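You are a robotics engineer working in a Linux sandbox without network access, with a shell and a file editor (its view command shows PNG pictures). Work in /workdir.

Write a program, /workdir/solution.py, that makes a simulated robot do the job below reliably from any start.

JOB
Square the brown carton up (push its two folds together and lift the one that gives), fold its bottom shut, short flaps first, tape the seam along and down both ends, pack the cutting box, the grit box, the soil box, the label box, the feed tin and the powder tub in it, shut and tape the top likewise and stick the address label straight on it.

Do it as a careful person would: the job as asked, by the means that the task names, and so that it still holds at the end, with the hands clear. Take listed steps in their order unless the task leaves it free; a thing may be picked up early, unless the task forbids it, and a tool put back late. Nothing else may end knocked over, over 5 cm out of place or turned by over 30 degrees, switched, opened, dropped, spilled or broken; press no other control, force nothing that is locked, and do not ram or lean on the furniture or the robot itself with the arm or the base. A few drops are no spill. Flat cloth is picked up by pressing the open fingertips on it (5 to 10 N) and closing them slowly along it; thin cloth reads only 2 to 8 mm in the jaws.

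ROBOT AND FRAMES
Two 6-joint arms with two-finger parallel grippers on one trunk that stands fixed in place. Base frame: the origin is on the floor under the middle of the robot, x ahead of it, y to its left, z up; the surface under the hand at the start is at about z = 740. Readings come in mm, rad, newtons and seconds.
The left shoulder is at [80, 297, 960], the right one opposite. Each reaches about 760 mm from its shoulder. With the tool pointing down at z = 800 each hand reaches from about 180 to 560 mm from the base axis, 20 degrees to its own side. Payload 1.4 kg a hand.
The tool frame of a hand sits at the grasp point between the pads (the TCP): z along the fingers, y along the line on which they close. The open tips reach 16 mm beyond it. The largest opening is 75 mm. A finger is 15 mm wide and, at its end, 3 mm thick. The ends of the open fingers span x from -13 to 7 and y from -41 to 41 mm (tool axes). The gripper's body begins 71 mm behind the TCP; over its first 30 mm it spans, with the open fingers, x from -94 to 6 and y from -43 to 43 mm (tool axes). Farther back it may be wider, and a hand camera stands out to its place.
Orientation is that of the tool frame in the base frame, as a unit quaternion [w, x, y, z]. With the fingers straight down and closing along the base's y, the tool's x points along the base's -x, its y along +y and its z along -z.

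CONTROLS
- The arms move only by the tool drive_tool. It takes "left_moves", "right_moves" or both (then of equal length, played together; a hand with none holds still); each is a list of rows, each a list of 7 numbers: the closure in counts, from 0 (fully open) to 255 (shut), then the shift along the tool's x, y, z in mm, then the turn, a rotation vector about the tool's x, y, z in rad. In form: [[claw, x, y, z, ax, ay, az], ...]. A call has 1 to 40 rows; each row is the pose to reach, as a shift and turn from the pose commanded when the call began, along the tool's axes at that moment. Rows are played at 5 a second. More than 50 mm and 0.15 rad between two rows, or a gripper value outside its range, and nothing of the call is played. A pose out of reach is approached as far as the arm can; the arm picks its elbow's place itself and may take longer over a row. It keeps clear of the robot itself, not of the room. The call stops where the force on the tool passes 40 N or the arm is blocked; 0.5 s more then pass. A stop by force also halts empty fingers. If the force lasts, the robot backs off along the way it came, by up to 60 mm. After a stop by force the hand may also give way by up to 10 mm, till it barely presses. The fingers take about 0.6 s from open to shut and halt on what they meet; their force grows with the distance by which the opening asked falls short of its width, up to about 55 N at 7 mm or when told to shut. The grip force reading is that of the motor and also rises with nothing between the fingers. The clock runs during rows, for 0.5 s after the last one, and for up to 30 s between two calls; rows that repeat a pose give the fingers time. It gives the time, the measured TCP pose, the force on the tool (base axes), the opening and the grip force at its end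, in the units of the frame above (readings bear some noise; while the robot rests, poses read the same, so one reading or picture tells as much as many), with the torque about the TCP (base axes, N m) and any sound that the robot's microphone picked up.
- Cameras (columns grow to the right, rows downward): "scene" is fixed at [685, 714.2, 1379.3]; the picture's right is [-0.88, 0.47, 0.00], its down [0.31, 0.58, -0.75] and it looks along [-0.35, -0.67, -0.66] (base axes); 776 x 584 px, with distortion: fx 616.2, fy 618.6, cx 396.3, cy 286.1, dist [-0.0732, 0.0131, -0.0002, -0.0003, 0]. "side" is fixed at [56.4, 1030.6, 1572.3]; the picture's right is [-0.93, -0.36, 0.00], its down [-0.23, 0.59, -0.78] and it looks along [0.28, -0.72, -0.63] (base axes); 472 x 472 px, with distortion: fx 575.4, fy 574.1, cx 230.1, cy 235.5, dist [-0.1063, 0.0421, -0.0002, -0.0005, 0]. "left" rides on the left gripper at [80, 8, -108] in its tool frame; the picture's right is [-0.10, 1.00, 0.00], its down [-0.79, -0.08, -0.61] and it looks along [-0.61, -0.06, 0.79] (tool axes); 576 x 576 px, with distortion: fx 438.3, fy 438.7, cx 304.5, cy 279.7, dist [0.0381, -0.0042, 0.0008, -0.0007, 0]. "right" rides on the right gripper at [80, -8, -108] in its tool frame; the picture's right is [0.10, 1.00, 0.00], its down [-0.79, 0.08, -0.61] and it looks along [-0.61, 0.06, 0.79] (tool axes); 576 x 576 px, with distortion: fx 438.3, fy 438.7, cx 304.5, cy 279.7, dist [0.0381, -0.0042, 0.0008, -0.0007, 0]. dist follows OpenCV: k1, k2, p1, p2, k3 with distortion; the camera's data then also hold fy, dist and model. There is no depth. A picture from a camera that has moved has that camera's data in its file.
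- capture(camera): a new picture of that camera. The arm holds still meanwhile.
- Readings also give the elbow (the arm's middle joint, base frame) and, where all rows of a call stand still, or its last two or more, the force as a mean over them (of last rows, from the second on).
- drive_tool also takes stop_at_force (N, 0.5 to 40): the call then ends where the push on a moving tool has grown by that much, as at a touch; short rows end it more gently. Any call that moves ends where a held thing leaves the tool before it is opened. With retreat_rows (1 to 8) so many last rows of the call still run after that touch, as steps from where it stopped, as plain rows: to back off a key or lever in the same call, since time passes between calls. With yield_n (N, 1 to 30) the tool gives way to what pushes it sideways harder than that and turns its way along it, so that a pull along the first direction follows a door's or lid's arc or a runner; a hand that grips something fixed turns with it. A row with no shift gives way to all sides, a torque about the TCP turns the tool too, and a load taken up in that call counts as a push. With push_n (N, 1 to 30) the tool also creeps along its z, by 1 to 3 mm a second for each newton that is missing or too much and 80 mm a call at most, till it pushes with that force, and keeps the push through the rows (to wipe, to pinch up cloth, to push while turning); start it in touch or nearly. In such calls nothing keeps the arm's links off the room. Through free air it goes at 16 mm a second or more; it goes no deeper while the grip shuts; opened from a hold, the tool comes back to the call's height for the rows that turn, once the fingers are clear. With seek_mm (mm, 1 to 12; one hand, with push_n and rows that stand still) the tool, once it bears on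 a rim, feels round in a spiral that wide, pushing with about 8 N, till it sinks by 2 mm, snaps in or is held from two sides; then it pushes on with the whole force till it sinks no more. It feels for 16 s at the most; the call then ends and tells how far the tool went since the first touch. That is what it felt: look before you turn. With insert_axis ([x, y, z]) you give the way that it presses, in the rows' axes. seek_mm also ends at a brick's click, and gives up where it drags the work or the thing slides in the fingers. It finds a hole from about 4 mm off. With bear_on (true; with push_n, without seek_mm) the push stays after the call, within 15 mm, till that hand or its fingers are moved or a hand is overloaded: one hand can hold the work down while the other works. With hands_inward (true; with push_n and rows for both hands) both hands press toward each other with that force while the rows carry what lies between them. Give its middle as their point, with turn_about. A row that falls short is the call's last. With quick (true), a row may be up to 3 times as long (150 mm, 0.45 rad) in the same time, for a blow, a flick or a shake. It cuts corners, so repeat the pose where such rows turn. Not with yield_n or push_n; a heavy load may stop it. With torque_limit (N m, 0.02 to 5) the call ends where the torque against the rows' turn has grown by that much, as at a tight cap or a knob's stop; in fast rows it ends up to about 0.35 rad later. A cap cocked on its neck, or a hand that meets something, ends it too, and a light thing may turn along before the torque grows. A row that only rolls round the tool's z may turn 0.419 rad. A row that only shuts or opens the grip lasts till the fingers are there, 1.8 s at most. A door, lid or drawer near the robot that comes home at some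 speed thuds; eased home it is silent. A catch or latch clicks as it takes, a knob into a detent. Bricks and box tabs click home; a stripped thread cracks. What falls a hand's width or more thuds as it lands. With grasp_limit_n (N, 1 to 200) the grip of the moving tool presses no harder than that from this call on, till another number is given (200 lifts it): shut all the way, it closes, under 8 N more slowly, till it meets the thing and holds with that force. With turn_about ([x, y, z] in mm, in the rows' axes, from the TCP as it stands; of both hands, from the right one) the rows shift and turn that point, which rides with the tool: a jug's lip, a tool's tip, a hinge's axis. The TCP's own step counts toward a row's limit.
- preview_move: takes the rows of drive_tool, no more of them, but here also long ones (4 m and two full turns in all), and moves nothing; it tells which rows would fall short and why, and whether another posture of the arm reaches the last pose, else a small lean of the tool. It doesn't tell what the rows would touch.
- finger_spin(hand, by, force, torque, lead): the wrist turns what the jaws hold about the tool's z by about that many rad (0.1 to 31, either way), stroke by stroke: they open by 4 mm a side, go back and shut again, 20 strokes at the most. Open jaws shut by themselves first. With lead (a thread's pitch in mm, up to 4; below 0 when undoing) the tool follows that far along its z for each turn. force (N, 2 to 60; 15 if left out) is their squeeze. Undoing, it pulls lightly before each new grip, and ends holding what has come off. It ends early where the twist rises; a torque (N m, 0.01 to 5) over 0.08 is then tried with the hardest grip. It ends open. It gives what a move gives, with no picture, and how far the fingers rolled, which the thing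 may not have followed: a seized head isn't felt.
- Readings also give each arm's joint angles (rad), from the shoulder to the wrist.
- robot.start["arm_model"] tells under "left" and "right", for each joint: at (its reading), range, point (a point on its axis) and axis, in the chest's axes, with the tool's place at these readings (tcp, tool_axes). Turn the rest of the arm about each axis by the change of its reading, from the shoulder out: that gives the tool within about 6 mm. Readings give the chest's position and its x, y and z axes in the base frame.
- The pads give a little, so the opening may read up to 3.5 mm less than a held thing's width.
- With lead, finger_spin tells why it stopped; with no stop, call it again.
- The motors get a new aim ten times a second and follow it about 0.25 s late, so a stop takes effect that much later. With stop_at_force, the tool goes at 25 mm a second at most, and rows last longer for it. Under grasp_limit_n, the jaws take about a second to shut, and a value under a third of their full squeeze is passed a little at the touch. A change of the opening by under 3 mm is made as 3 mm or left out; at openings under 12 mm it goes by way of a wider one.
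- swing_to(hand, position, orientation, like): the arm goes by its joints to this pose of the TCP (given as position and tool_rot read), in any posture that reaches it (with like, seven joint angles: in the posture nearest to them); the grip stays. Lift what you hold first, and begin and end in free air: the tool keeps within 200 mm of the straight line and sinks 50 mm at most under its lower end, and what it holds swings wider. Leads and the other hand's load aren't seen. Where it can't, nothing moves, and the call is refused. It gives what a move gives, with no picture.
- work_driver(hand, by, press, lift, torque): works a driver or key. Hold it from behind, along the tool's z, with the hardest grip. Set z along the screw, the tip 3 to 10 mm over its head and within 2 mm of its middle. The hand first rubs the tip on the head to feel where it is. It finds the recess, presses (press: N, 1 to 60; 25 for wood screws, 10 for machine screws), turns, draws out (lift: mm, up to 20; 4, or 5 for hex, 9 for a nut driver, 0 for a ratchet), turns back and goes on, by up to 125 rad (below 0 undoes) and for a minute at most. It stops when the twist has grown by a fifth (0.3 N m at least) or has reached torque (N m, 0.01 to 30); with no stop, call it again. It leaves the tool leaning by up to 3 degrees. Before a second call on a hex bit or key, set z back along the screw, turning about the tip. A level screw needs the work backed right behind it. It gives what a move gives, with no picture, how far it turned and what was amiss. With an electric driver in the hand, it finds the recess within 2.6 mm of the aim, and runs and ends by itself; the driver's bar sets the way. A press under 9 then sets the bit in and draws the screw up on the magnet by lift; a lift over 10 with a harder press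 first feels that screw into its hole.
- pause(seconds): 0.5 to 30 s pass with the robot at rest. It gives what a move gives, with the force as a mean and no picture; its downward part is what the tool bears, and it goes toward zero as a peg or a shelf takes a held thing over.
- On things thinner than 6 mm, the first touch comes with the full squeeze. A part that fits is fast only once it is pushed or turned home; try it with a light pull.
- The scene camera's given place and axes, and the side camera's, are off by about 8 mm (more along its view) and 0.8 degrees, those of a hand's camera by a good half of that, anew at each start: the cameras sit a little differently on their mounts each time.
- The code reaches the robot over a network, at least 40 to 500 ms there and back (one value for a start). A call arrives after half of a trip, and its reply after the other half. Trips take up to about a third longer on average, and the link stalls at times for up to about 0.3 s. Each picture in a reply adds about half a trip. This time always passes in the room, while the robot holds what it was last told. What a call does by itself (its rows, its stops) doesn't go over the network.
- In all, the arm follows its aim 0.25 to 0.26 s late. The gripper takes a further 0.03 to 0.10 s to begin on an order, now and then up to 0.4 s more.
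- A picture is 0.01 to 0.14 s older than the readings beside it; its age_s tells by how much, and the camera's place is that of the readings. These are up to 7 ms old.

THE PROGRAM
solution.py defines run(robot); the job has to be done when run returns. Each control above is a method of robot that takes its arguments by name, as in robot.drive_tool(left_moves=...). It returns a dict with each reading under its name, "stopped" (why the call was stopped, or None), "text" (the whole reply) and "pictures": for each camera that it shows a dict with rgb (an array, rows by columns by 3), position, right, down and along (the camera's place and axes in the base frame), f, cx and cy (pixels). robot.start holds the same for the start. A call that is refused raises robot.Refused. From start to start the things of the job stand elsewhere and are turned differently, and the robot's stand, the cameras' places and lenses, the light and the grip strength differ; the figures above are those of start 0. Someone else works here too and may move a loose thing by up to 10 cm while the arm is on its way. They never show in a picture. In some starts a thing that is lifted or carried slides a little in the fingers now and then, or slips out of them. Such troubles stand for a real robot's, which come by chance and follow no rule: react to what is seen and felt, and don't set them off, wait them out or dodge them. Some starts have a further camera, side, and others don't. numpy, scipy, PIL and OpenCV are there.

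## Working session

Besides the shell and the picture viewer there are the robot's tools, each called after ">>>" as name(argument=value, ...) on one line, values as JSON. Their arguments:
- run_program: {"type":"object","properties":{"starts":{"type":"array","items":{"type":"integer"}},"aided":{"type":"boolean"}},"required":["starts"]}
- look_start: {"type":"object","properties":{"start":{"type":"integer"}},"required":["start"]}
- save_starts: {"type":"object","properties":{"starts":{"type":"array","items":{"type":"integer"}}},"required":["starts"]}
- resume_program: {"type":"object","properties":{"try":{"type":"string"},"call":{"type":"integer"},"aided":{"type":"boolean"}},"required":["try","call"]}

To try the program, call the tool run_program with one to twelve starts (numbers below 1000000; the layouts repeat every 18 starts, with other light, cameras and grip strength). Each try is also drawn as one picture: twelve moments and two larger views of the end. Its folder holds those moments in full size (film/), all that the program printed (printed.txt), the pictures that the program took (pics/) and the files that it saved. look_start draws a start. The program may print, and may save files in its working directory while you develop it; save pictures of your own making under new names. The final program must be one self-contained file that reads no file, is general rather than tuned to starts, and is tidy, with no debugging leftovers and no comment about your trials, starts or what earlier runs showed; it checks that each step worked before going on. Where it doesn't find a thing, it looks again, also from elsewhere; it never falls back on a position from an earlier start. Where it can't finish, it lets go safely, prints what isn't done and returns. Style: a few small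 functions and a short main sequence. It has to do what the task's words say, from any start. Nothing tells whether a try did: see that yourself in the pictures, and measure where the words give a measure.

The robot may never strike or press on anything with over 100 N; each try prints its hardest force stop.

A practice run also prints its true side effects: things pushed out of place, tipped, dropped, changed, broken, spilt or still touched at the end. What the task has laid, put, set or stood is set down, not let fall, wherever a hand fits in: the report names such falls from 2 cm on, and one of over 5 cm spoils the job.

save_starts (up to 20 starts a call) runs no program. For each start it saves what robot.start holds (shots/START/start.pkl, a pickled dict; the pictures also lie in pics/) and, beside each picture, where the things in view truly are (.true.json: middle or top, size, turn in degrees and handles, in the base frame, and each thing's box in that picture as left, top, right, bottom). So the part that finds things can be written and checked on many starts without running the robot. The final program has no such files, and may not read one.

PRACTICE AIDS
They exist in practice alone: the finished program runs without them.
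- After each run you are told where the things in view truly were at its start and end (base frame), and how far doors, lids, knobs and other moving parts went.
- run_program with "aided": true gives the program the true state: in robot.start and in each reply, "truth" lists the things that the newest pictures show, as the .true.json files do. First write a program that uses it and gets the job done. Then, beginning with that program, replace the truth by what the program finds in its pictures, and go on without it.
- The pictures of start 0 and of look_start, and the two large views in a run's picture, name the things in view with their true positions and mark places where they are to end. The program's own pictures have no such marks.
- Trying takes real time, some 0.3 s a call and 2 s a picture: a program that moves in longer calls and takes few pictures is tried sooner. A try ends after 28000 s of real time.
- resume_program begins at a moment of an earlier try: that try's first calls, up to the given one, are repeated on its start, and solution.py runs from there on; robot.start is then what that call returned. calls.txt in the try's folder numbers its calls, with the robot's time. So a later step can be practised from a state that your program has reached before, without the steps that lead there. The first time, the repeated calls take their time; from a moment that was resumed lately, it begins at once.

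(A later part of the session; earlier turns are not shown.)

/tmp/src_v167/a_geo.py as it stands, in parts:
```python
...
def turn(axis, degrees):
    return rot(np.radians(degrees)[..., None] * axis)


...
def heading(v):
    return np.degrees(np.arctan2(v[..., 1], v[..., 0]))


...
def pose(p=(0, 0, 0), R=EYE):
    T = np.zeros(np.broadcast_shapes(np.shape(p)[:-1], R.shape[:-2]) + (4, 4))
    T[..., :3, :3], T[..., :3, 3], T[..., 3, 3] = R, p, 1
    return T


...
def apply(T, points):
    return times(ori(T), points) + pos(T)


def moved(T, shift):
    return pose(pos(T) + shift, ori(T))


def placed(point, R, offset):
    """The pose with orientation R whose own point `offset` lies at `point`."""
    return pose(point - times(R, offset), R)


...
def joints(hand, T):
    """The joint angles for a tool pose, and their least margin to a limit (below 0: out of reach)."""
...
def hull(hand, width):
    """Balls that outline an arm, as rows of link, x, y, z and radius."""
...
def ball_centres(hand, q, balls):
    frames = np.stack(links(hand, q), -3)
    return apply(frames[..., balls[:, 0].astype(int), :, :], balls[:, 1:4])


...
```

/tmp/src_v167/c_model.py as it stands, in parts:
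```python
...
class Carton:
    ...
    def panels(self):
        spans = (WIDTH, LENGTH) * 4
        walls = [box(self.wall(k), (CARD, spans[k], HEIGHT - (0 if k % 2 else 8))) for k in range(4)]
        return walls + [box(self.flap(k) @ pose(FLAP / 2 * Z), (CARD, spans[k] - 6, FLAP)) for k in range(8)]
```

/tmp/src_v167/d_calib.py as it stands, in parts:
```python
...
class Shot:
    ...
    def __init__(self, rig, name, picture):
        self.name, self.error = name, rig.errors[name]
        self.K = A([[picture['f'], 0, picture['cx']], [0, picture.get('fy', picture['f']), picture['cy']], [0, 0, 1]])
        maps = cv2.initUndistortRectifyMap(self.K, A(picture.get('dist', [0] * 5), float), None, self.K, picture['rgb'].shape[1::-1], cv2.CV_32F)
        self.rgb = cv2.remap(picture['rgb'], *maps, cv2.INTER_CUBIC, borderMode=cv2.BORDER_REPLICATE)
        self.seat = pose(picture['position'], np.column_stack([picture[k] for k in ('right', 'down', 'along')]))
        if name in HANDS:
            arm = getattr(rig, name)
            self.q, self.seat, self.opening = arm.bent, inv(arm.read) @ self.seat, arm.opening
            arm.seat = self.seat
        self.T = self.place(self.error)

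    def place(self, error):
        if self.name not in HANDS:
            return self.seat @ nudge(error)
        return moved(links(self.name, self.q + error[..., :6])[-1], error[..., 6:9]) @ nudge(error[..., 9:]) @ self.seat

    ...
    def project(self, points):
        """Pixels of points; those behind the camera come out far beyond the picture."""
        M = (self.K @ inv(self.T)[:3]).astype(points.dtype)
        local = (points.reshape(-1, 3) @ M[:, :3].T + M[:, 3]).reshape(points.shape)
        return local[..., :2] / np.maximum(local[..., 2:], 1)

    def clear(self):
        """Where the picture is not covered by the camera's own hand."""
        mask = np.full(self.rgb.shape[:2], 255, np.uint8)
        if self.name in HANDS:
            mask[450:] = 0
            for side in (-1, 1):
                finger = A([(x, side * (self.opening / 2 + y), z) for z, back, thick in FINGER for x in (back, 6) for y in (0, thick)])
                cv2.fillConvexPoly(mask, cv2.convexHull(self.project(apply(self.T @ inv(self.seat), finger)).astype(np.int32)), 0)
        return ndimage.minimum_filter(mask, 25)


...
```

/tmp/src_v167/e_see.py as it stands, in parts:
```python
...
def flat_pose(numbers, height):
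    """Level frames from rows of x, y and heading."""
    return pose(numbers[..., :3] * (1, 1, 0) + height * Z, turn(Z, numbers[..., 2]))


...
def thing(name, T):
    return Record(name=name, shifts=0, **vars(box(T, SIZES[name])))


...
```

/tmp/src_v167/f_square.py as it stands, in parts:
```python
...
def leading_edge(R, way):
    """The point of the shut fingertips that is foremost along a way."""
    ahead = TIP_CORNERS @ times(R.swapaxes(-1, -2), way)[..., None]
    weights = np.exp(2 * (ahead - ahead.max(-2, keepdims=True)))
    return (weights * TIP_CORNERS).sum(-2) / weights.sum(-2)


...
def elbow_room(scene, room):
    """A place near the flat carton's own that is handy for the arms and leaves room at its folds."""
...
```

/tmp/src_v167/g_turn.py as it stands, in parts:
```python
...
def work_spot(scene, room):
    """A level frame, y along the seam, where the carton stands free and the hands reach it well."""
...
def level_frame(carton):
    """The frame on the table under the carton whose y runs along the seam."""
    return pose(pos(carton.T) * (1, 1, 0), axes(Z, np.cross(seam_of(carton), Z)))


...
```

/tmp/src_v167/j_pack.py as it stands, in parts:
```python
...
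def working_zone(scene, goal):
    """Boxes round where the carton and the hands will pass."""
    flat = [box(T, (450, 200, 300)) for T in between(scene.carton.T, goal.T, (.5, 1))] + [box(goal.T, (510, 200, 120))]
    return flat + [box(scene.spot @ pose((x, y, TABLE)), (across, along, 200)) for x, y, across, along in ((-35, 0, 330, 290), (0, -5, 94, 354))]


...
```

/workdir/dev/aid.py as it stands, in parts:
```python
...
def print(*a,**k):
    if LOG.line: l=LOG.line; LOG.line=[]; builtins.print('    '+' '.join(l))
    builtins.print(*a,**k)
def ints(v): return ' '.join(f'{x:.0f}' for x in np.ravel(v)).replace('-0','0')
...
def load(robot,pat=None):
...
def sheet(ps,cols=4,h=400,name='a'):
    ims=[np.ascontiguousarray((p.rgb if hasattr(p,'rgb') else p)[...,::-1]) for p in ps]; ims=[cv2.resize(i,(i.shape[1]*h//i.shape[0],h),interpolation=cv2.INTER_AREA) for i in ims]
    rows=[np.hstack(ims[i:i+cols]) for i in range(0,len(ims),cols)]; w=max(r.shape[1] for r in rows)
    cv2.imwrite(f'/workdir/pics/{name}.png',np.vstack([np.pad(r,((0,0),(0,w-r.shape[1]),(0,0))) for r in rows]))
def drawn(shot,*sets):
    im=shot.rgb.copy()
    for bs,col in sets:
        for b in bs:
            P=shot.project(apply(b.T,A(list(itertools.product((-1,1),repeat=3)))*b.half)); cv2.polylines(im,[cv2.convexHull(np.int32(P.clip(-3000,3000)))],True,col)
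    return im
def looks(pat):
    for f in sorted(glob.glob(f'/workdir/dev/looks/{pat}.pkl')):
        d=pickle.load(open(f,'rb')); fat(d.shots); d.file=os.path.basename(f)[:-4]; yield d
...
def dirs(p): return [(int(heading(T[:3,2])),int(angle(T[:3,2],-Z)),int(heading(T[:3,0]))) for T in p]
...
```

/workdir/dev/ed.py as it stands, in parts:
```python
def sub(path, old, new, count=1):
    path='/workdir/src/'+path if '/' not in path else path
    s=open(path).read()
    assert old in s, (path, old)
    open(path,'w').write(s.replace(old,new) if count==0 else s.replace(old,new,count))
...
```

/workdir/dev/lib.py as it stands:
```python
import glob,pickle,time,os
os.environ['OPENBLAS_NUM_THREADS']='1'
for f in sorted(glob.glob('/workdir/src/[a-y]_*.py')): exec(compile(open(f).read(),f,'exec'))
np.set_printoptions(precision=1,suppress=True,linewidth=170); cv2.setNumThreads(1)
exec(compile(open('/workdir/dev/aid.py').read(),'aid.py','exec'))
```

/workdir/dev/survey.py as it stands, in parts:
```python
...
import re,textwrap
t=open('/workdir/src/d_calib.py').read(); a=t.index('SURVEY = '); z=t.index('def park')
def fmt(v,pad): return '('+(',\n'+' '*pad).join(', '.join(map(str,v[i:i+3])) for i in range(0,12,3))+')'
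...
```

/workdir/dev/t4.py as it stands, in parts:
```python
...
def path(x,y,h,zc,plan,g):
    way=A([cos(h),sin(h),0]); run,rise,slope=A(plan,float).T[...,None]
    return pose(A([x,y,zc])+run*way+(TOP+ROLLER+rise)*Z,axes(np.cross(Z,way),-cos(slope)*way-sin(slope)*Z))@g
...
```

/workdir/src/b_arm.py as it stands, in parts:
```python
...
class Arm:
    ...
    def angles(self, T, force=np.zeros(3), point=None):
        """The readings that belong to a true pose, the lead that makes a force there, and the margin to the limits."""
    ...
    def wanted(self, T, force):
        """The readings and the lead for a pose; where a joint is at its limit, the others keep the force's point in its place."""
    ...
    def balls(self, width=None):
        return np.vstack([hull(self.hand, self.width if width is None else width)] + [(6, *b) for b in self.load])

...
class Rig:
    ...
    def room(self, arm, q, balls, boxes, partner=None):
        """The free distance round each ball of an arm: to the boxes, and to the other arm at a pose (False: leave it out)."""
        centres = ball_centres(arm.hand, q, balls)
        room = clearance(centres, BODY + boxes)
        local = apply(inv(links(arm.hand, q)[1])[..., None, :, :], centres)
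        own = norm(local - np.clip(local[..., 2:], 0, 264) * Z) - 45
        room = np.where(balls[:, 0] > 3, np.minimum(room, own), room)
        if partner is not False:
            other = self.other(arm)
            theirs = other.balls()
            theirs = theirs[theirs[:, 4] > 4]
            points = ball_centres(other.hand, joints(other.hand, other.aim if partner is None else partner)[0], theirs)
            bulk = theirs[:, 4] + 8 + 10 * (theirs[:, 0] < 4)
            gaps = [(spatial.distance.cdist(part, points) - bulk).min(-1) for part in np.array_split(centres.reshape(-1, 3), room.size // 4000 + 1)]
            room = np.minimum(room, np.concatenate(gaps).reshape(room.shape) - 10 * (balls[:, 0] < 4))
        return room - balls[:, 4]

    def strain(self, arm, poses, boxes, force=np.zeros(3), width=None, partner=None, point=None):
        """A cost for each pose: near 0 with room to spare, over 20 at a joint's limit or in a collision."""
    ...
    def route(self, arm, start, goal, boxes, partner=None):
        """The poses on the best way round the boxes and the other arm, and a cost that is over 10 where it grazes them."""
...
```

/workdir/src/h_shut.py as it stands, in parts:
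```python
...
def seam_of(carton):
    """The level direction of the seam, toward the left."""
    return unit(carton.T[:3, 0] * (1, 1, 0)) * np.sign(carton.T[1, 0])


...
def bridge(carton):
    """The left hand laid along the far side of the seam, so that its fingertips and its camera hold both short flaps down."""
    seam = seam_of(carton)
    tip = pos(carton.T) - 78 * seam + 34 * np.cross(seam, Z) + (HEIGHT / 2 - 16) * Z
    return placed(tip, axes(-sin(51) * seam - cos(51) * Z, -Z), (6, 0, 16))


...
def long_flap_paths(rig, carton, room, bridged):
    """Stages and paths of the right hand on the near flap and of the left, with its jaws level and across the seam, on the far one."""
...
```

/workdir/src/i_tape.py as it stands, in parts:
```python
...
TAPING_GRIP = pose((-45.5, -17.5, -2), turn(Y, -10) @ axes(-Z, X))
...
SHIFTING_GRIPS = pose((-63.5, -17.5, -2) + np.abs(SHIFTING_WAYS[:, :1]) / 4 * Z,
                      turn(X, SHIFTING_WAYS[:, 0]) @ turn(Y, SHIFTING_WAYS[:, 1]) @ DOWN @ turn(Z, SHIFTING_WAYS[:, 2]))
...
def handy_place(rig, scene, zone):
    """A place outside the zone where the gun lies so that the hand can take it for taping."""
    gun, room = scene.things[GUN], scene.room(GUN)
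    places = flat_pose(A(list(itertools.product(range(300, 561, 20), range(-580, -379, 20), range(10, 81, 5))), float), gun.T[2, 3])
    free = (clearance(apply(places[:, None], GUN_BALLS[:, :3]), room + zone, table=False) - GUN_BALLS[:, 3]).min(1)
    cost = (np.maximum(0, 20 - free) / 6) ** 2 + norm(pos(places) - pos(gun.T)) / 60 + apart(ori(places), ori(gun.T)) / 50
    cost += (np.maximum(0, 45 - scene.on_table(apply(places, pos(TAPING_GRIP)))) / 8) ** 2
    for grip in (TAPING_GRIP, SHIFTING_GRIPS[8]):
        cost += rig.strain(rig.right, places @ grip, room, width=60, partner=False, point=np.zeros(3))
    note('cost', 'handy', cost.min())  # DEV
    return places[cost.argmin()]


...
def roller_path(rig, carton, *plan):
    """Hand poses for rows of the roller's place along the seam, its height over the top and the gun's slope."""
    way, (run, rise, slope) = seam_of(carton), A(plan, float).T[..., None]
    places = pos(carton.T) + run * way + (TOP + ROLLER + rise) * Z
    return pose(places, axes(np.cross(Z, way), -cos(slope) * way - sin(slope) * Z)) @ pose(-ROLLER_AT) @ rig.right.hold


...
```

```bash
cd /workdir; mkdir -p /tmp/logs167; cp dev/log_* /tmp/logs167/; rm -rf /tmp/src_v167; cp -r src /tmp/src_v167; python3 dev/show.py | cut -c1-1300
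```

```text
=== 08-2467 ['scene', 'side'] 1 near 328 |0@68 |1@85 |2@130 |3@152 tip:10 tip:10 |4@173 <199 stopped in row 5 (right hand): the held thing left the tool>
Trouble: something slipped out of the right hand [astray right -13 7 0 1] <266 r-arm> <269 l-arm> [T] |5@294 tip:13 |6@332 label:26 soill:12 cuttl:34 gritl:34 [feel 25] |7@490 |8@510 tip:19 [astray right -14 4 -2 1] <550 stopped in row 40 (right hand): the arm was blocked> <554 right hand joint 3 at its end (1 is at the shoulder)> <557 stopped in row 8 (right hand): the arm was blocked> <561 stopped in row 10 (right hand): the arm was blocked>
Trouble: the right arm does not get where it should c579 at 405 -45 h134 k91 f[90 90 90 90 88 53 88 52] | guess 32 10 0 r1 | seen -1 1 0 r0 k1 f[-3 -1 -2 1] q81/4 [T] |9@650 |10@687 [label 3 3 0 13 q64] [label -2 0 0 q66]
DONE  end @739 sim 1507
=== 12-1730 ['scene', 'side'] 1 near 254 |0@68 |1@86 |2@121 |3@145 |4@165  [T] |5@235 |6@273 [powder 293 e-7 -4 0 q30/1 33 35 34 34 36 37 35 35 34] gritl:13 |7@476 |8@512 tip:12 <520 r-arm> c538 at 437 19 h144 k92 f[90 90 90 90 71 -10 114 0] | guess -25 -78 0 r5 | seen 0 1 0 r0 k-0 f[19 100 -24 10] q66/3
Trouble: a long flap is not down <574 stopped in row 2 (right hand): at 40 N>
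Trouble: a flap does not give c584 at 451 -53 h148 k90 f[90 90 90 90 71 2 68 1] | guess -40 -8 0 r11 | seen 0 1 0 r0 k-0 f[21 8 24 0] q78/4 <612 r-arm> [T] |9@683 |10@719 [label 0 2 0 13 q61] [label 0 -2 0 q70]
DONE  end @769 sim 1673
c67 at 425 -245 h77 k2 | guess 5 130 0 r13 | seen 0 0 0 r0 k0 q89/32 
=== 10-915 ['scene', 'side'] 3 near 265 |0@68 |1@131  tip:10 [ahead 2 101] c163 at 453 -57 h68 k2 | guess -38 -120 0 r8 | seen -1 -3 2 r0 k1 q63/4 tip:24 [ahead 3 -1] [ahead 34 -6] [ahead 62 -12] [ahead 88 -14] [ahead 100 -14] c202 at 418 -208 h79 k90 f[0 0 0 0 0 0 0 0] | guess 15 71 0 r0 | seen 1 0 0 r0 k1 q61/4 |2@203 |3@227 |4@247 [T] |5@317  c335 at 412 -62 h139 k92 f[90 90 92 90 0 1 0 0] | guess 0 2 0 r1 | seen 4 1 0 r1 k1 q70/4 |6@354 [label b 357 e18 -5 4 q28/1] label:11 [feel 45 47 52 48 46 49 30] [grip feed tin 47/51] <438 stopped in row 4 (left hand): the held thing left the tool>
Trouble: something slipped out of the left hand [soil bo 496 e-31 12 2 q32/1] cuttl:10 gritr:12 [grip grit box 59/52] [grit bo 567 e-9 9 26 q15/3] gritr:11 [grip grit box 59/52] [grit bo 592 e-9 7 0 q17/3] [grit bo 606 e-134 -31 40 q13/3] gritr:12 [grip grit box 60/52] [grit bo 630 e-9 10 25 q16/3] gritr:12 [grip grit box 58/52 20] powdl:18 [powder 688 e-1 7 0 q32/1] |7@712 <713 l-body> <716 l-body> |8@735 [T] |9@814 |10@850 [label 2 -1 1 4 q40] [label 1 -3 0 q63]
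DONE  end @901 sim 1677
c67 at 410 -76 h85 k2 | guess 20 -39 0 r5 | seen 0 0 0 r0 k0 q87/32 
=== 09-1626 ['scene', 'side'] 11 near 290 |0@68 [tape gu 84 e6 5 1 q17/3] |1@85 |2@130 c153 at 403 -65 h138 k87 f[1 1 12 1 0 0 0 0] | guess -1 14 0 r0 | seen 4 3 0 r1 k1 f[1 0 2 4] q68/4 |3@154  c172 at 403 -61 h140 k88 f[98 -2 98 -1 0 0 0 0] | guess 4 0 0 r3 | seen 4 3 0 r1 k1 f[12 -2 12 4] q68/4 |4@173  c239 at 407 -60 h140 k90 f[94 90 95 90 0 0 0 0] | guess 4 2 0 r0 | seen 4 2 0 r0 k0 f[-4 0 -5 0] q74/4 [T] |5@242  c261 at 408 -68 h139 k90 f[93 90 93 90 0 1 0 0] | guess 4 8 0 r1 | seen 6 4 0 r1 k0 q70/4 |6@280 label>:12 [label b 283 e-1 7 1 q46/1] [grip powder tub 39/43] <333 stopped in row 8 (left hand): the held thing left the tool>
Trouble: something slipped out of the left hand  c398 at 398 -59 h138 k90 f[90 90 90 90 -1 1 -2 0] | guess 3 2 0 r0 | seen 4 2 0 r1 k-1 f[1 2 1 0] q70/4 soill:11 c440 at 399 -44 h139 k90 f[90 90 90 90 -1 1 -2 0] | guess 3 4 0 r1 | seen 4 2 0 r1 k-0 f[0 2 2 0] q68/4 cuttl:16 gritl:14 |7@491  c527 at 408 -61 h139 k90 f[90 90 90 90 75 1 75 0] | guess 4 1 0 r0 | seen 4 4 0 r0 k-0 f[-17 3 -9 0] q76/4 |8@528 tip:40 roll:38(-75 0 78) <577 l-arm> [astray left -28 8 -21 7] [T] |9@611 [tape gu 629 e6 3 0 q36/1] |10@646 [label 8 5 0 11 q40] [label 3 -2 1 q43]
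DONE  end @698 sim 1324
c67 at 518 -221 h90 k2 | guess -88 106 0 r0 | seen 0 0 0 r0 k0 q90/32 
=== 13-3230 ['scene', 'side'] 3 near 344 |0@68 |1@117 <126 r-arm> |2@164 |3@186 |4@207 [T] |5@276 tip:10 |6@313 label:10 cuttl:11 [cutting 371 e8 2 0 q46/1] cuttl:11 [cutting 384 e-5 34 1 q26/1] gritl:14 <421 stopped in row 3 (left hand): the held thing left the tool>
Trouble: something slipped out of the left hand gritl:14 powdl:16 soill:12 [grip soil box 61/54] soill:12 [grip soil box 62/54] soill:12 [grip soil box 61/54] soill:12 [grip soil box 62/54] soill:12 [grip soil box 62/54] soill:12 [grip soil box 61/54] soill:12 [grip soil box 61/54] soill:12 [grip soil box 62/54] soill:11 [astray left -3 2 -14 2] |7@698 <716 l-body> |8@736 tip:17 [T] |9@816 |10@852 [label 2 0 0 12 q34] [label 3 3 1 q70]
DONE  end @902 sim 1593
c67 at 318 -121 h90 k2 | guess 112 6 0 r0 | seen 0 0 0 r0 k0 q89/32 
=== 11-6284 ['scene', 'side'] 2 near 170 |0@68 |1@99 |2@136 pinch:64 |3@160 |4@180 router:19 [T] |5@249 |6@285  [feel 32 33 33 33 36 36 36 33 35] cuttl:17 [feel 26 27 25 24 25 25 23 22 20] gritl>:17 gritl:12 powdl>:19 |7@567 <585 l-body> |8@605 router:16 [T] |9@682 |10@716 [label 2 1 0 12 q70] [label 0 -1 0 q70]
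DONE  end @769 sim 1509
```

```bash
cd /workdir; f=$(grep -l 12-1730 /tmp/logs167/*); sed -n '/^8 seal/,/^9 put/p' $f | cut -c1-700; sed -n '512,540p' runs/167_start66/calls.txt | tr '\n' ';'; echo; f=$(grep -l 08-2467 /tmp/logs167/*); sed -n '/^4 seal/,/^5 /p;/^8 seal/,/^9 put/p' $f | cut -c1-700;  sed -n '535,566p' runs/167_start62/calls.txt | tr '\n' ';'; cd dev; cat > t26.py <<'E'
from lib import *
ims=[]
for d in looks('10-915_0[56]*thing'):
    if d.name=='grit box' and len(d.shots)==3 and len(ims)<8:
        print(d.file,d.found,d.quality)
        f=thing(d.name,flat_pose(d.found,759)); t=thing(d.name,d.true)
        ims+=[drawn(s,([f],(255,0,0)),([t],(0,255,0))) for s in d.shots[:2]]
sheet(ims,4,330)
E
python3 t26.py
```

```text
8 seal @512
    tip:12 <520 right hand the arm would meet the other arm>
  c538 at 437 19 h144 k92 f[90 90 90 90 71 -10 114 0] | guess -25 -78 0 r5 | seen 0 1 0 r0 k-0 f[19 100 -24 10] q66/3
Trouble: a long flap is not down
  c547 at 429 16 h147 k92 f[90 90 90 90 71 -2 68 0] | guess 8 4 0 r3 | seen 0 2 0 r0 k-0 f[18 93 18 1] q73/4
    c564 <574 stopped in row 2 (right hand): at 40 N>
Trouble: a flap does not give
  c584 at 451 -53 h148 k90 f[90 90 90 90 71 2 68 1] | guess -40 -8 0 r11 | seen 0 1 0 r0 k-0 f[21 8 24 0] q78/4
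    tip:9 c601 <612 right hand the arm would meet the other arm> c628(413 -61 h137 k90 f90 90 90 90) [tape gu 630 e-2 -3 0 q45/1] [gun 4 -2 -6 0 61] [gun 0 0 0 -1 77] [wall 2] roll:31(136 -57 48) roll:0(-40 0 72) [wall 1 8 rip] <667 snap> c680 [tape 99 99 99 99 99 99 99 99]
9 put_gun_back @683
512 1130.3 s pause;513 1134.0 s drive_tool;514 1135.3 s drive_tool;515 1139.0 s drive_tool;516 1140.3 s drive_tool;517 1143.2 s drive_tool;518 1144.6 s drive_tool;519 1146.2 s drive_tool;520 1147.5 s drive_tool;521 1148.6 s swing_to;522 1150.5 s drive_tool;523 1152.2 s drive_tool;524 1155.2 s drive_tool;525 1156.5 s drive_tool;526 1157.9 s drive_tool;527 1159.2 s drive_tool;528 1160.7 s drive_tool;529 1162.2 s drive_tool;530 1163.8 s drive_tool;531 1165.3 s drive_tool;532 1168.4 s drive_tool;533 1173.7 s drive_tool;534 1176.0 s drive_tool;535 1180.0 s drive_tool;536 1180.5 s capture;537 1181.1 s capture;538 1181.7 s capture;539 1186.5 s drive_tool;540 1190.7 s drive_tool;
4 seal @173
    tip:5 tip:5 c189(435 -60 h138 k91 f92 90 94 90) [tape gu 191 e-4 -1 1 q47/1] [gun 2 0 -5 0 71] <199 stopped in row 5 (right hand): the held thing left the tool>
Trouble: something slipped out of the right hand
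    [tape gu 209 e-2 1 0 q18/3] c216(433 -56 h138 k92 f90 54 94 54) c233(431 -63 h141 k92 f91 90 94 90) [astray right -13 7 0 1] [tape gu 237 e-4 0 0 q39/1] [gun 5 0 -5 0 72] [gun 0 0 0 1 78] [wall 0] roll:1(136 -57 48) roll:2(-60 0 78) <266 right hand the arm would meet the other arm> <269 left hand the arm would meet the other arm> [wall 0 10 rip] <278 snap> c291 [tape 99 99 99 99 99 99 75 99]
5 turn_over @294
8 seal @510
    tip:5 tip:19 tip:5
  c537 at 438 -37 h134 k91 f[90 90 90 90 90 90 90 74] | guess -10 -15 0 r7 | seen 0 1 0 r0 k-0 f[0 0 0 16] q69/3
    [astray right -14 4 -2 1] [tape gu 541 e-4 2 1 q42/1] [gun 3 0 -3 0 70] <550 stopped in row 40 (right hand): the arm was blocked> <554 right hand joint 3 at its end (1 is at the shoulder)> <557 stopped in row 8 (right hand): the arm was blocked> <561 stopped in row 10 (right hand): the arm was blocked>
Trouble: the right arm does not get where it should
  c579 at 405 -45 h134 k91 f[90 90 90 90 88 53 88 52] | guess 32 10 0 r1 | seen -1 1 0 r0 k1 f[-3 -1 -2 1] q81/4
    c595(405 -46 h134 k91 f90 90 90 90) [tape gu 597 e-5 0 1 q42/1] [gun 4 -1 -5 0 72] [gun 1 0 0 0 78] [wall 1] roll:24(136 -57 48) roll:0(-40 0 72) tip:5 [wall -1 9 rip] <634 snap> c647 [tape 99 99 99 99 99 99 99 99]
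9 put_gun_back @650
535 1108.5 s capture;536 1108.8 s capture;537 1109.2 s capture;538 1118.4 s drive_tool;539 1119.5 s swing_to;540 1120.5 s drive_tool;541 1120.7 s capture;542 1122.4 s drive_tool;543 1123.6 s drive_tool;544 1124.8 s drive_tool;545 1126.1 s drive_tool;546 1127.3 s drive_tool;547 1129.1 s drive_tool;548 1129.3 s capture;549 1131.1 s drive_tool;550 1140.6 s drive_tool;551 1142.2 s drive_tool;552 1143.4 s swing_to;553 1144.6 s drive_tool;554 1146.0 s drive_tool;555 1147.2 s swing_to;556 1148.4 s drive_tool;557 1151.3 s drive_tool;558 1153.0 s drive_tool;559 1154.2 s swing_to;560 1155.3 s drive_tool;561 1158.7 s drive_tool;562 1160.3 s drive_tool;563 1161.5 s swing_to;564 1162.7 s drive_tool;565 1165.6 s drive_tool;566 1171.8 s drive_tool;10-915_0567_thing [327.  133.6  75.2] 0.15305278240106043
10-915_0592_thing [326.6 130.8  49.6] 0.17028765929372688
10-915_0606_thing [201.2  93.   89.8] 0.13235276085989817
10-915_0630_thing [326.9 133.8  75. ] 0.15971741309532753
```

View /workdir/pics/a.png

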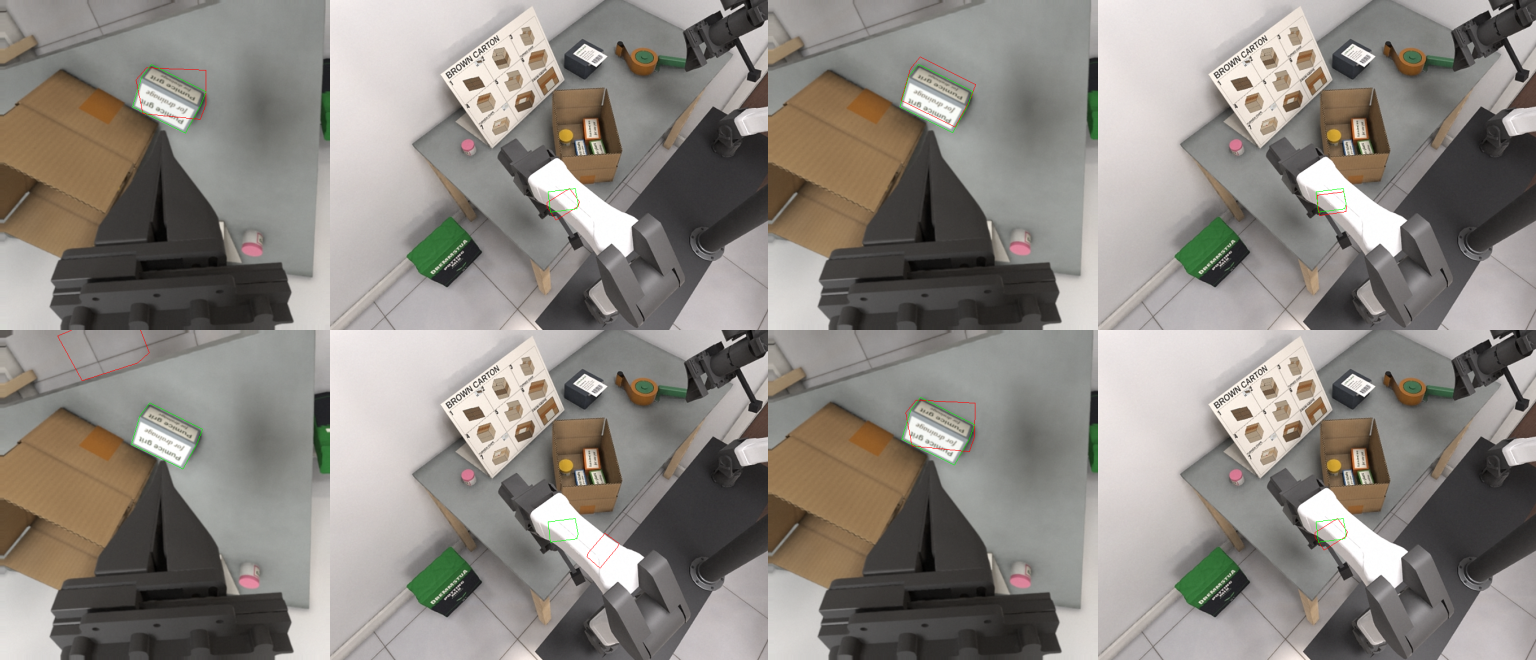

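```bash
cd /workdir/dev; cat > /tmp/e.py <<'E'
from ed import *
sub('d_calib.py',"""        self.T = self.place(self.error)

""","""        self.T = self.place(self.error)
        self.bulk = np.vstack([np.c_[ball_centres(arm.hand, arm.bent + arm.error[:6], hull(arm.hand, 0)), hull(arm.hand, 0)[:, 4]]
                               for arm in rig.arms if arm.hand != name])

""")
sub('d_calib.py',"""not covered by the camera's own hand.\"\"\"
        mask = np.full(self.rgb.shape[:2], 255, np.uint8)
""","""not covered by an arm or by the camera's own hand.\"\"\"
        mask, depths = np.full(self.rgb.shape[:2], 255, np.uint8), apply(inv(self.T), self.bulk[:, :3])[:, 2]
        for ball, depth in zip(self.bulk[depths > 60], depths[depths > 60]):
            cv2.circle(mask, np.int32(self.project(ball[:3])).tolist(), max(0, int(self.K[0, 0] * (ball[3] + 4) / depth) - 8), 0, -1)
""")
E
PYTHONPATH=. python3 /tmp/e.py; cat > t27.py <<'E'
from lib import *
import lib
lib.note=lambda *a:None
def gap(rig,qs):
    P=[];R=[];L=[]
    for a,q in zip(rig.arms,qs):
        b=hull(a.hand,0); P.append(ball_centres(a.hand,q,b)); R.append(b[:,4]); L.append(b)
    d=spatial.distance.cdist(*P)-R[0][:,None]-R[1]; i,j=np.unravel_index(d.argmin(),d.shape)
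    return f'{d.min():.0f}[{ints(L[0][i,:4])}|{ints(L[1][j,:4])}]'
fs=sorted(glob.glob('/workdir/dev/states/*_8_*.pkl'),key=os.path.getmtime)[-12:]
for f in fs:
    rig,scene,i=load(None,os.path.basename(f)[:-4]); left,right=rig.arms; carton=scene.carton; left.width=right.width=0; left.point=right.point=TIP
    stages,paths=long_flap_paths(rig,carton,scene.room(),True); over=bridge(carton); left.point=A([58.,4,-49])
    ql,ll=left.wanted(over,-9*Z); print(os.path.basename(f)[:14],dirs(paths[right][1:4]))
    for k in (2,3):
        qr,lr=right.wanted(paths[right][k],stages[right][k][1])
        print('    ',k,'true',gap(rig,[joints('left',over)[0],joints('right',paths[right][k])[0]]),'read',gap(rig,[ql,qr]),'mix',gap(rig,[ql,qr+lr]),'cmd',gap(rig,[ql+ll,qr+lr]))
E
python3 t27.py; grep -c "would meet the other arm" /tmp/logs16[67]/*
```

```text
03-5962_8_536_ [(70, 76, 168), (70, 76, 168), (70, 76, 168)]
     2 true 72[6 -4 -33 -80|6 -6 -2 14] read 55[6 -4 -33 -80|6 -6 -2 14] mix 45[6 -4 -33 -80|6 -6 -2 14] cmd 49[4 45 0 0|6 -6 2 14]
     3 true 44[6 -4 -33 -80|6 -6 -2 14] read 28[6 -4 -33 -80|6 -14 -3 0] mix 25[6 -4 -33 -80|6 -14 3 0] cmd 20[6 -30 -33 -80|6 -6 -2 14]
07-7180_8_536_ [(70, 76, 163), (75, 60, 170), (67, 49, 165)]
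     2 true 64[6 -84 -33 -80|6 -63 12 -52] read 60[6 -4 -33 -80|6 -6 2 14] mix 50[6 -4 -33 -80|6 -6 2 14] cmd 54[4 45 0 0|6 -6 2 14]
     3 true 35[6 -84 -33 -80|6 -85 22 -66] read 32[6 -84 -33 -80|6 -85 22 -66] mix 31[6 -84 -33 -80|6 -85 22 -66] cmd 32[6 -4 -33 -80|6 -6 2 14]
05-7702_8_576_ [(70, 76, 155), (75, 60, 152), (80, 41, 144)]
     2 true 66[6 -4 -33 -80|6 -6 2 14] read 49[6 -4 -33 -80|6 -6 2 14] mix 40[6 -4 -33 -80|6 -6 2 14] cmd 40[4 45 0 0|6 -6 2 14]
     3 true 41[6 -4 -33 -80|6 -14 3 0] read 25[6 -4 -33 -80|6 -26 4 -20] mix 19[6 -4 -33 -80|6 -26 4 -20] cmd 15[6 -4 -33 -80|6 -6 2 14]
06-6357_8_504_ [(83, 70, 155), (87, 53, 142), (80, 41, 144)]
     2 true 67[6 -4 -33 -80|6 -14 3 0] read 65[6 -4 -33 -80|6 -14 3 0] mix 52[6 -4 -33 -80|6 -14 3 0] cmd 50[4 45 0 0|6 -6 2 14]
     3 true 35[6 -84 -33 -80|6 -84 33 -80] read 35[6 -84 -33 -80|6 -84 33 -80] mix 29[6 -4 -33 -80|6 -14 3 0] cmd 27[6 -4 -33 -80|6 -6 2 14]
00-6586_8_618_ [(70, 76, 168), (70, 76, 168), (75, 60, -179)]
     2 true 67[6 -4 -33 -80|6 -6 -2 14] read 50[6 -4 -33 -80|6 -6 -2 14] mix 42[6 -4 -33 -80|6 -6 -2 14] cmd 46[6 -30 -33 -80|6 -6 -2 14]
     3 true 39[6 -58 -33 -80|6 -63 -12 -52] read 26[6 -58 -33 -80|6 -63 12 -52] mix 23[6 -84 -33 -80|6 -85 22 -66] cmd 23[6 -4 -33 -80|6 -6 -2 14]
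17-5110_8_694_ [(83, 70, 155), (87, 53, 142), (92, 31, 141)]
     2 true 69[6 -4 -33 -80|6 -14 3 0] read 79[6 -58 -33 -80|6 -63 12 -52] mix 70[6 -4 -33 -80|6 -6 2 14] cmd 58[4 0 0 0|6 4 2 14]
     3 true 26[6 -84 -33 -80|6 -84 33 -80] read 30[6 -84 -33 -80|6 -84 33 -80] mix 23[6 -84 -33 -80|6 -85 22 -66] cmd 26[3 74 0 58|6 -30 33 -80]
09-1626_8_528_ [(70, 76, 163), (63, 67, 159), (67, 49, 165)]
     2 true 64[6 -4 -33 -80|6 -6 -2 14] read 49[6 -4 -33 -80|6 -6 2 14] mix 41[6 -4 -33 -80|6 -6 2 14] cmd 42[6 -30 -33 -80|6 -6 -2 14]
     3 true 32[6 -84 -33 -80|6 -85 22 -66] read 15[6 -84 -33 -80|6 -85 22 -66] mix 15[6 -84 -33 -80|6 -85 22 -66] cmd 19[6 -4 -33 -80|6 -6 2 14]
08-2467_8_510_ [(78, 86, -31), (78, 86, -31), (78, 86, -31)]
     2 true 69[6 -4 -33 -80|6 4 -2 14] read 55[6 -4 -33 -80|6 4 -2 14] mix 48[6 -4 -33 -80|6 4 -2 14] cmd 49[4 45 0 0|6 -6 -2 14]
     3 true 47[6 -4 -33 -80|6 4 -2 14] read 38[6 -4 -33 -80|6 -6 -2 14] mix 39[6 -4 -33 -80|6 -14 -3 0] cmd 23[6 -4 -33 -80|6 4 -2 14]
12-1730_8_512_ [(-1, 71, -113), (-1, 71, -113), (-1, 71, -113)]
     2 true 56[2 245 0 60|6 -85 22 -66] read 53[2 245 0 60|6 -85 22 -66] mix 48[2 245 0 60|6 -85 22 -66] cmd 40[2 245 0 60|6 -63 12 -52]
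     3 true 33[2 245 0 60|6 -85 -22 -66] read 29[2 245 0 60|6 -85 -22 -66] mix 28[2 245 0 60|6 -85 -22 -66] cmd 20[2 245 0 60|6 -85 -22 -66]
11-6284_8_605_ [(70, 76, 168), (70, 76, 168), (75, 60, -179)]
     2 true 67[6 -4 -33 -80|6 -6 -2 14] read 56[6 -4 -33 -80|6 -6 -2 14] mix 46[6 -4 -33 -80|6 -6 -2 14] cmd 46[4 45 0 0|6 -6 2 14]
     3 true 36[6 -58 -33 -80|6 -63 -12 -52] read 27[6 -58 -33 -80|6 -63 -12 -52] mix 24[6 -58 -33 -80|6 -63 12 -52] cmd 23[6 -4 -33 -80|6 -6 -2 14]
13-3230_8_736_ [(78, 86, 176), (78, 86, 176), (78, 86, 176)]
     2 true 65[6 -4 -33 -80|6 -6 -2 14] read 69[6 -4 -33 -80|6 -6 -2 14] mix 60[6 -4 -33 -80|6 -6 -2 14] cmd 56[4 45 0 0|6 -6 -2 14]
     3 true 41[6 -4 -33 -80|6 -6 -2 14] read 45[6 -4 -33 -80|6 -6 -2 14] mix 39[6 -4 -33 -80|6 -6 -2 14] cmd 35[4 45 0 0|6 -6 -2 14]
10-915_8_735_1 [(83, 70, -177), (83, 70, -177), (87, 53, -168)]
     2 true 61[6 -84 -33 -80|6 -85 -22 -66] read 68[6 -84 -33 -80|6 -85 -22 -66] mix 64[6 -84 -33 -80|6 -85 -22 -66] cmd 60[4 0 0 0|6 -6 2 14]
     3 true 16[6 -84 -33 -80|6 -85 -22 -66] read 21[6 -84 -33 -80|6 -85 -22 -66] mix 16[6 -84 -33 -80|6 -85 -22 -66] cmd 18[3 74 0 58|6 -85 22 -66]
/tmp/logs166/log_19591.txt:1
/tmp/logs166/log_19604.txt:0
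/tmp/logs166/log_19607.txt:1
/tmp/logs166/log_19615.txt:0
/tmp/logs166/log_19627.txt:0
/tmp/logs166/log_19631.txt:0
/tmp/logs167/log_20041.txt:1
/tmp/logs167/log_20045.txt:2
/tmp/logs167/log_20057.txt:0
/tmp/logs167/log_20061.txt:1
/tmp/logs167/log_20071.txt:1
/tmp/logs167/log_20077.txt:0
```

```bash
cd /workdir/dev; cat > /tmp/e.py <<'E'
from ed import *
sub('b_arm.py',"8 + 10 * (theirs[:, 0] < 4)","8 + 20 * (theirs[:, 0] < 4)")
sub('b_arm.py',"- 10 * (balls[:, 0] < 4))","- 20 * (balls[:, 0] < 4))")
E
PYTHONPATH=. python3 /tmp/e.py; python3 t27.py | grep -v "^ " ; cat > t28.py <<'E'
from lib import *
import lib
lib.note=lambda *a:None
rig,scene,i=load(None,'08-2467_8_*'); left,right=rig.arms
print('spot',ints(pos(scene.spot)),heading(scene.spot[:3,1]),np.degrees(right.error[:6]),right.error[6:9],np.degrees(LOW),np.degrees(HIGH))
right.hold=TAPING_GRIP; right.weight, right.centre = GUN_WEIGHT, apply(inv(TAPING_GRIP), GUN_BALANCE); right.point=apply(inv(right.hold),ROLLER_AT)
c0=scene.carton
for x,y,h in ((438,-37,134),(405,-46,134),(435,-60,138),(412,-60,138),(438,-37,141),(438,-60,134),(438,-80,134),(450,-60,138),(390,-60,138),(390,-40,130),(390,-80,146)):
    F=flat_pose(A([x,y,h-90.]),0); c=c0.but(T=F@inv(level_frame(c0))@c0.T); s=''
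    for row in ((-END-20,-57,84),(-END-1,7,80),(-END+25,0,78),(END,-57,48)):
        q,lead,m=right.angles(roller_path(rig,c,row)[0]); s+=f' | {ints(np.degrees(q))} m{m:.2f}'
    print((x,y,h),s)
E
python3 t28.py
```

```text
03-5962_8_536_ [(70, 76, 168), (70, 76, 168), (70, 76, 168)]
07-7180_8_536_ [(70, 76, 163), (75, 60, 170), (67, 49, 165)]
05-7702_8_576_ [(70, 76, 155), (75, 60, 152), (80, 41, 144)]
06-6357_8_504_ [(83, 70, 155), (87, 53, 142), (80, 41, 144)]
00-6586_8_618_ [(70, 76, 168), (70, 76, 168), (75, 60, -179)]
17-5110_8_694_ [(83, 70, 155), (87, 53, 142), (100, 46, 142)]
09-1626_8_528_ [(70, 76, 163), (63, 67, 159), (67, 49, 165)]
08-2467_8_510_ [(78, 86, -31), (78, 86, -31), (78, 86, -31)]
12-1730_8_512_ [(5, 81, -97), (5, 81, -97), (5, 81, -97)]
11-6284_8_605_ [(70, 76, 168), (70, 76, 168), (75, 60, -179)]
13-3230_8_736_ [(78, 86, 176), (78, 86, 176), (78, 86, 176)]
10-915_8_735_1 [(83, 70, -177), (83, 70, -177), (75, 60, -179)]
spot 422 -60 0 137.99999999993236 [-0.1 -0.1  0.3 -0.8 -0.  -1.8] [-9.2 -0.6  7.4] [-143.2  -88.    17.2  -88.   -88.  -118. ] [143.2 118.  175.   88.   88.  118. ]
(438, -37, 134)  | 6 19 117 -35 36 -12 m0.83 | 11 8 115 -23 31 -14 m0.98 | 15 5 121 -26 26 -15 m0.97 | 78 23 127 -51 -40 -34 m0.59
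(405, -46, 134)  | 5 13 126 -37 37 -12 m0.79 | 10 1 123 -23 32 -15 m0.93 | 15 -2 128 -26 26 -15 m0.84 | 83 20 130 -51 -45 -33 m0.59
(435, -60, 138)  | 3 21 114 -32 44 -14 m0.76 | 7 10 113 -21 39 -16 m0.85 | 11 6 120 -25 35 -17 m0.93 | 78 15 138 -55 -36 -35 m0.50
(412, -60, 138)  | 3 17 120 -34 44 -14 m0.77 | 7 5 119 -22 39 -16 m0.85 | 12 1 125 -25 34 -17 m0.90 | 82 15 139 -55 -40 -34 m0.51
(438, -37, 141)  | 6 24 110 -31 43 -14 m0.77 | 10 13 109 -20 39 -16 m0.85 | 14 9 116 -24 35 -17 m0.92 | 78 16 137 -55 -33 -36 m0.50
(438, -60, 134)  | 3 19 118 -34 40 -13 m0.83 | 7 8 116 -22 35 -15 m0.92 | 12 4 122 -26 30 -16 m0.95 | 77 19 133 -53 -39 -35 m0.55
(438, -80, 134)  | 0 19 118 -33 43 -14 m0.78 | 4 7 116 -22 38 -16 m0.87 | 8 3 123 -25 33 -17 m0.94 | 76 16 137 -55 -39 -35 m0.52
(450, -60, 138)  | 3 24 110 -31 44 -14 m0.76 | 6 13 109 -20 39 -17 m0.84 | 11 9 116 -24 35 -17 m0.92 | 75 16 138 -55 -34 -36 m0.49
(390, -60, 138)  | 3 13 126 -35 43 -14 m0.77 | 8 0 124 -22 38 -16 m0.86 | 13 -4 130 -25 33 -17 m0.82 | 86 14 140 -54 -44 -34 m0.53
(390, -40, 130)  | 7 7 133 -39 32 -11 m0.75 | 13 -4 129 -24 25 -13 m0.83 | 19 -7 133 -27 19 -14 m0.76 | 84 24 124 -47 -51 -32 m0.64
(390, -80, 146)  | 1 18 117 -29 54 -18 m0.59 | 4 6 117 -18 50 -20 m0.66 | 8 1 125 -22 46 -21 m0.73 | 86 3 155 -59 -37 -35 m0.37
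```

```bash
cd /workdir/dev; cat > t28.py <<'E'
from lib import *
import lib
lib.note=lambda *a:None
rig,scene,i=load(None,'08-2467_8_*'); left,right=rig.arms
carton=scene.carton; left.width=right.width=0; left.point=TIP
stages,paths=long_flap_paths(rig,carton,scene.room(),True); R=ori(paths[left][-1]); seam=seam_of(carton)
left.aim=placed(pos(carton.T)+TOP*Z+65*seam,R,leading_edge(R,-Z)*(1,0,1)); left.width=50
d=[d for d in looks('08-2467_0537*carton')][0]; c=d.found; print(ints(pos(carton.T)),ints(pos(c.T)),ints(pos(scene.things[GUN].T)),heading(scene.things[GUN].T[:3,0]))
grip=TAPING_GRIP; right.hold=grip; right.weight, right.centre = GUN_WEIGHT, apply(inv(grip), GUN_BALANCE); right.point=0*Z; right.width=0
right.load = list(np.c_[apply(inv(grip), GUN_BALLS[:, :3]), GUN_BALLS[:, 3]])
right.aim=moved(scene.things[GUN].T@grip,25*Z)
goal=roller_path(rig,c,(-END-20,-57,84))[0]
path,cost=rig.route(right,right.aim,goal,scene.room(GUN)+c.panels()); print(cost,len(path))
q,m=joints('right',path)
for k in range(0,len(path),4): print(ints(np.degrees(q[k])),'|',ints(pos(path[k])),f'{m[k]:.2f}')
E
python3 t28.py; ls routes | tail -5; ls ../runs/167_start62/film; grep -n "blocked" ../runs/167_start62/printed.txt | head
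```

```text
427 -52 792 438 -35 792 573 -483 769 54.09535878653516
3.232872113208945 66
-32 81 17 82 10 94 | 548 -523 794 0.00
-32 73 17 82 10 94 | 564 -532 867 0.00
-29 68 24 75 12 85 | 587 -502 891 0.02
-26 62 31 68 14 76 | 604 -470 916 0.06
-22 56 38 61 16 66 | 617 -437 940 0.11
-19 51 45 53 19 57 | 625 -402 964 0.19
-16 45 51 46 21 48 | 629 -368 986 0.28
-13 40 58 39 23 39 | 629 -334 1008 0.38
-9 34 65 32 25 30 | 625 -300 1030 0.51
-6 28 72 24 27 21 | 617 -268 1051 0.65
-3 23 79 17 29 12 | 605 -236 1072 0.81
1 17 86 10 32 3 | 590 -206 1093 0.98
4 12 92 3 34 -6 | 571 -177 1114 0.95
6 8 99 -5 35 -13 | 557 -156 1119 0.92
6 11 106 -14 35 -13 | 563 -156 1077 0.92
6 13 112 -23 35 -13 | 563 -156 1037 0.92
6 16 119 -32 35 -13 | 557 -156 998 0.92
00-6586_705_left_53.pkl
17-5110_775_right_1048.pkl
00_0s.png
01_83s.png
02_191s.png
03_290s.png
04_499s.png
05_692s.png
06_847s.png
07_1008s.png
08_1237s.png
09_1375s.png
10_1445s.png
11_1507s.png
```

```bash
cd /workdir/dev; cat > /tmp/e.py <<'E'
from ed import *
sub('i_tape.py',"""    for grip in (TAPING_GRIP, SHIFTING_GRIPS[8]):
        cost += rig.strain(rig.right, places @ grip, room, width=60, partner=False, point=np.zeros(3))
""","""    for grip in (TAPING_GRIP, pose((25, -25, 25), turn(Z, 8)) @ TAPING_GRIP, SHIFTING_GRIPS[8]):
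        cost += rig.strain(rig.right, places @ grip, room, width=60, partner=False, point=np.zeros(3)) / 2
""")
E
cat > t29.py <<'E'
from lib import *
import lib
costs=[]
lib.note=lambda *a:costs.append(a[2]) if a[1]=='handy' else None
for lay in range(18):
    rig,scene,i=load(None,f'{lay:02}-*_0_*'); fixed = scene.room(GUN, *GOODS); scene.spot = work_spot(scene, fixed); zone = working_zone(scene, elbow_room(scene, fixed))
    H=handy_place(rig,scene,zone); g=scene.things[GUN].T
    ms=[rig.right.angles(T@TAPING_GRIP)[2] for T in (H,moved(H,25*Z),moved(H,A([20,-20,25]))@pose(R=turn(Z,10)),moved(H,A([20,-20,25]))@pose(R=turn(Z,-10)))]
    print(lay,'home',ints(pos(g)[:2]),ints(heading(g[:3,0])),'handy',ints(pos(H)[:2]),ints(heading(H[:3,0])),f'cost {costs[-1]:.0f}',ints(100*A(ms)),ints(np.degrees(rig.right.angles(H@TAPING_GRIP)[0])),'feeder',ints(pos(scene.things[FEEDER].T)[:2]),'near',ints(scene.near))
E
python3 t29.py; PYTHONPATH=. python3 /tmp/e.py;  python3 t29.py
```

```text
0 home 398 -442 21 handy 400 -500 25 cost 1 21 21 39 -4 -47 38 111 32 10 106 feeder 625 -186 near 232
1 home 499 -370 3 handy 560 -440 45 cost 2 20 20 -7 3 -28 60 65 50 8 106 feeder 703 -202 near 221
2 home 358 -513 10 handy 340 -540 15 cost 1 21 21 37 0 -60 33 120 25 12 106 feeder 564 -312 near 196
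3 home 464 -395 6 handy 500 -460 40 cost 2 22 22 41 5 -34 51 84 44 7 105 feeder 664 -215 near 254
4 home 586 -484 12 handy 560 -480 45 cost 1 22 22 -32 5 -33 70 46 63 11 105 feeder 817 -261 near 313
5 home 557 -431 1 handy 560 -460 45 cost 1 22 22 -18 5 -30 66 55 56 9 106 feeder 742 -251 near 283
6 home 350 -409 10 handy 300 -480 15 cost 2 22 22 38 0 -60 21 139 15 7 105 feeder 555 -207 near 170
7 home 464 -417 -6 handy 460 -500 35 cost 2 20 20 38 2 -41 48 91 42 8 107 feeder 645 -247 near 210
8 home 589 -426 -3 handy 560 -480 45 cost 2 23 23 -32 6 -32 70 46 61 10 105 feeder 661 -231 near 328
9 home 514 -382 9 handy 500 -480 35 cost 2 20 20 39 -4 -36 51 84 43 9 106 feeder 737 -233 near 290
10 home 470 -566 7 handy 460 -580 30 cost 1 28 28 42 9 -49 55 75 44 10 102 feeder 659 -397 near 265
11 home 355 -463 11 handy 340 -500 20 cost 1 24 24 40 3 -55 29 125 23 9 104 feeder 558 -258 near 170
12 home 452 -462 11 handy 440 -500 30 cost 1 21 21 39 3 -44 42 102 32 10 106 feeder 654 -259 near 254
13 home 554 -563 9 handy 540 -540 40 cost 1 25 25 -36 8 -40 72 43 63 11 103 feeder 755 -356 near 344
14 home 497 -540 -6 handy 500 -540 35 cost 1 22 22 14 4 -42 59 68 52 9 105 feeder 654 -299 near 290
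15 home 348 -511 11 handy 340 -520 20 cost 0 24 24 39 3 -58 31 120 24 11 104 feeder 552 -309 near 155
16 home 448 -456 11 handy 460 -480 35 cost 1 25 25 44 7 -42 44 97 33 11 103 feeder 649 -252 near 268
17 home 390 -309 16 handy 320 -500 15 cost 4 20 20 36 -2 -59 25 133 15 8 106 feeder 671 -133 near 200
0 home 398 -442 21 handy 400 -500 25 cost 1 21 21 39 -4 -47 38 111 32 10 106 feeder 625 -186 near 232
1 home 499 -370 3 handy 540 -460 45 cost 2 26 26 21 9 -31 59 68 49 8 103 feeder 703 -202 near 221
2 home 358 -513 10 handy 340 -540 15 cost 1 21 21 37 0 -60 33 120 25 12 106 feeder 564 -312 near 196
3 home 464 -395 6 handy 500 -460 40 cost 2 22 22 41 5 -34 51 84 44 7 105 feeder 664 -215 near 254
4 home 586 -484 12 handy 520 -480 40 cost 2 17 17 30 0 -36 58 71 49 11 108 feeder 817 -261 near 313
5 home 557 -431 1 handy 520 -500 40 cost 2 24 24 12 6 -37 60 67 50 9 104 feeder 742 -251 near 283
6 home 350 -409 10 handy 380 -480 25 cost 2 18 18 36 -1 -48 31 121 22 7 107 feeder 555 -207 near 170
7 home 464 -417 -6 handy 480 -480 40 cost 3 22 22 41 5 -38 50 86 45 8 105 feeder 645 -247 near 210
8 home 589 -426 -3 handy 500 -500 40 cost 3 24 24 34 7 -38 57 73 48 10 104 feeder 661 -231 near 328
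9 home 514 -382 9 handy 560 -460 35 cost 4 10 10 13 -14 -30 59 67 50 9 112 feeder 737 -233 near 290
10 home 470 -566 7 handy 460 -580 25 cost 1 19 19 36 0 -49 53 80 41 10 107 feeder 659 -397 near 265
11 home 355 -463 11 handy 340 -500 20 cost 1 24 24 40 3 -55 29 125 23 9 104 feeder 558 -258 near 170
12 home 452 -462 11 handy 440 -500 30 cost 1 21 21 39 3 -44 42 102 32 10 106 feeder 654 -259 near 254
13 home 554 -563 9 handy 500 -540 35 cost 1 22 22 17 4 -43 59 68 50 11 106 feeder 755 -356 near 344
14 home 497 -540 -6 handy 500 -540 35 cost 1 22 22 14 4 -42 59 68 52 9 105 feeder 654 -299 near 290
15 home 348 -511 11 handy 340 -520 20 cost 0 24 24 39 3 -58 31 120 24 11 104 feeder 552 -309 near 155
16 home 448 -456 11 handy 460 -480 35 cost 1 25 25 44 7 -42 44 97 33 11 103 feeder 649 -252 near 268
17 home 390 -309 16 handy 300 -480 10 cost 4 14 14 29 -9 -60 19 143 10 8 110 feeder 671 -133 near 200
```

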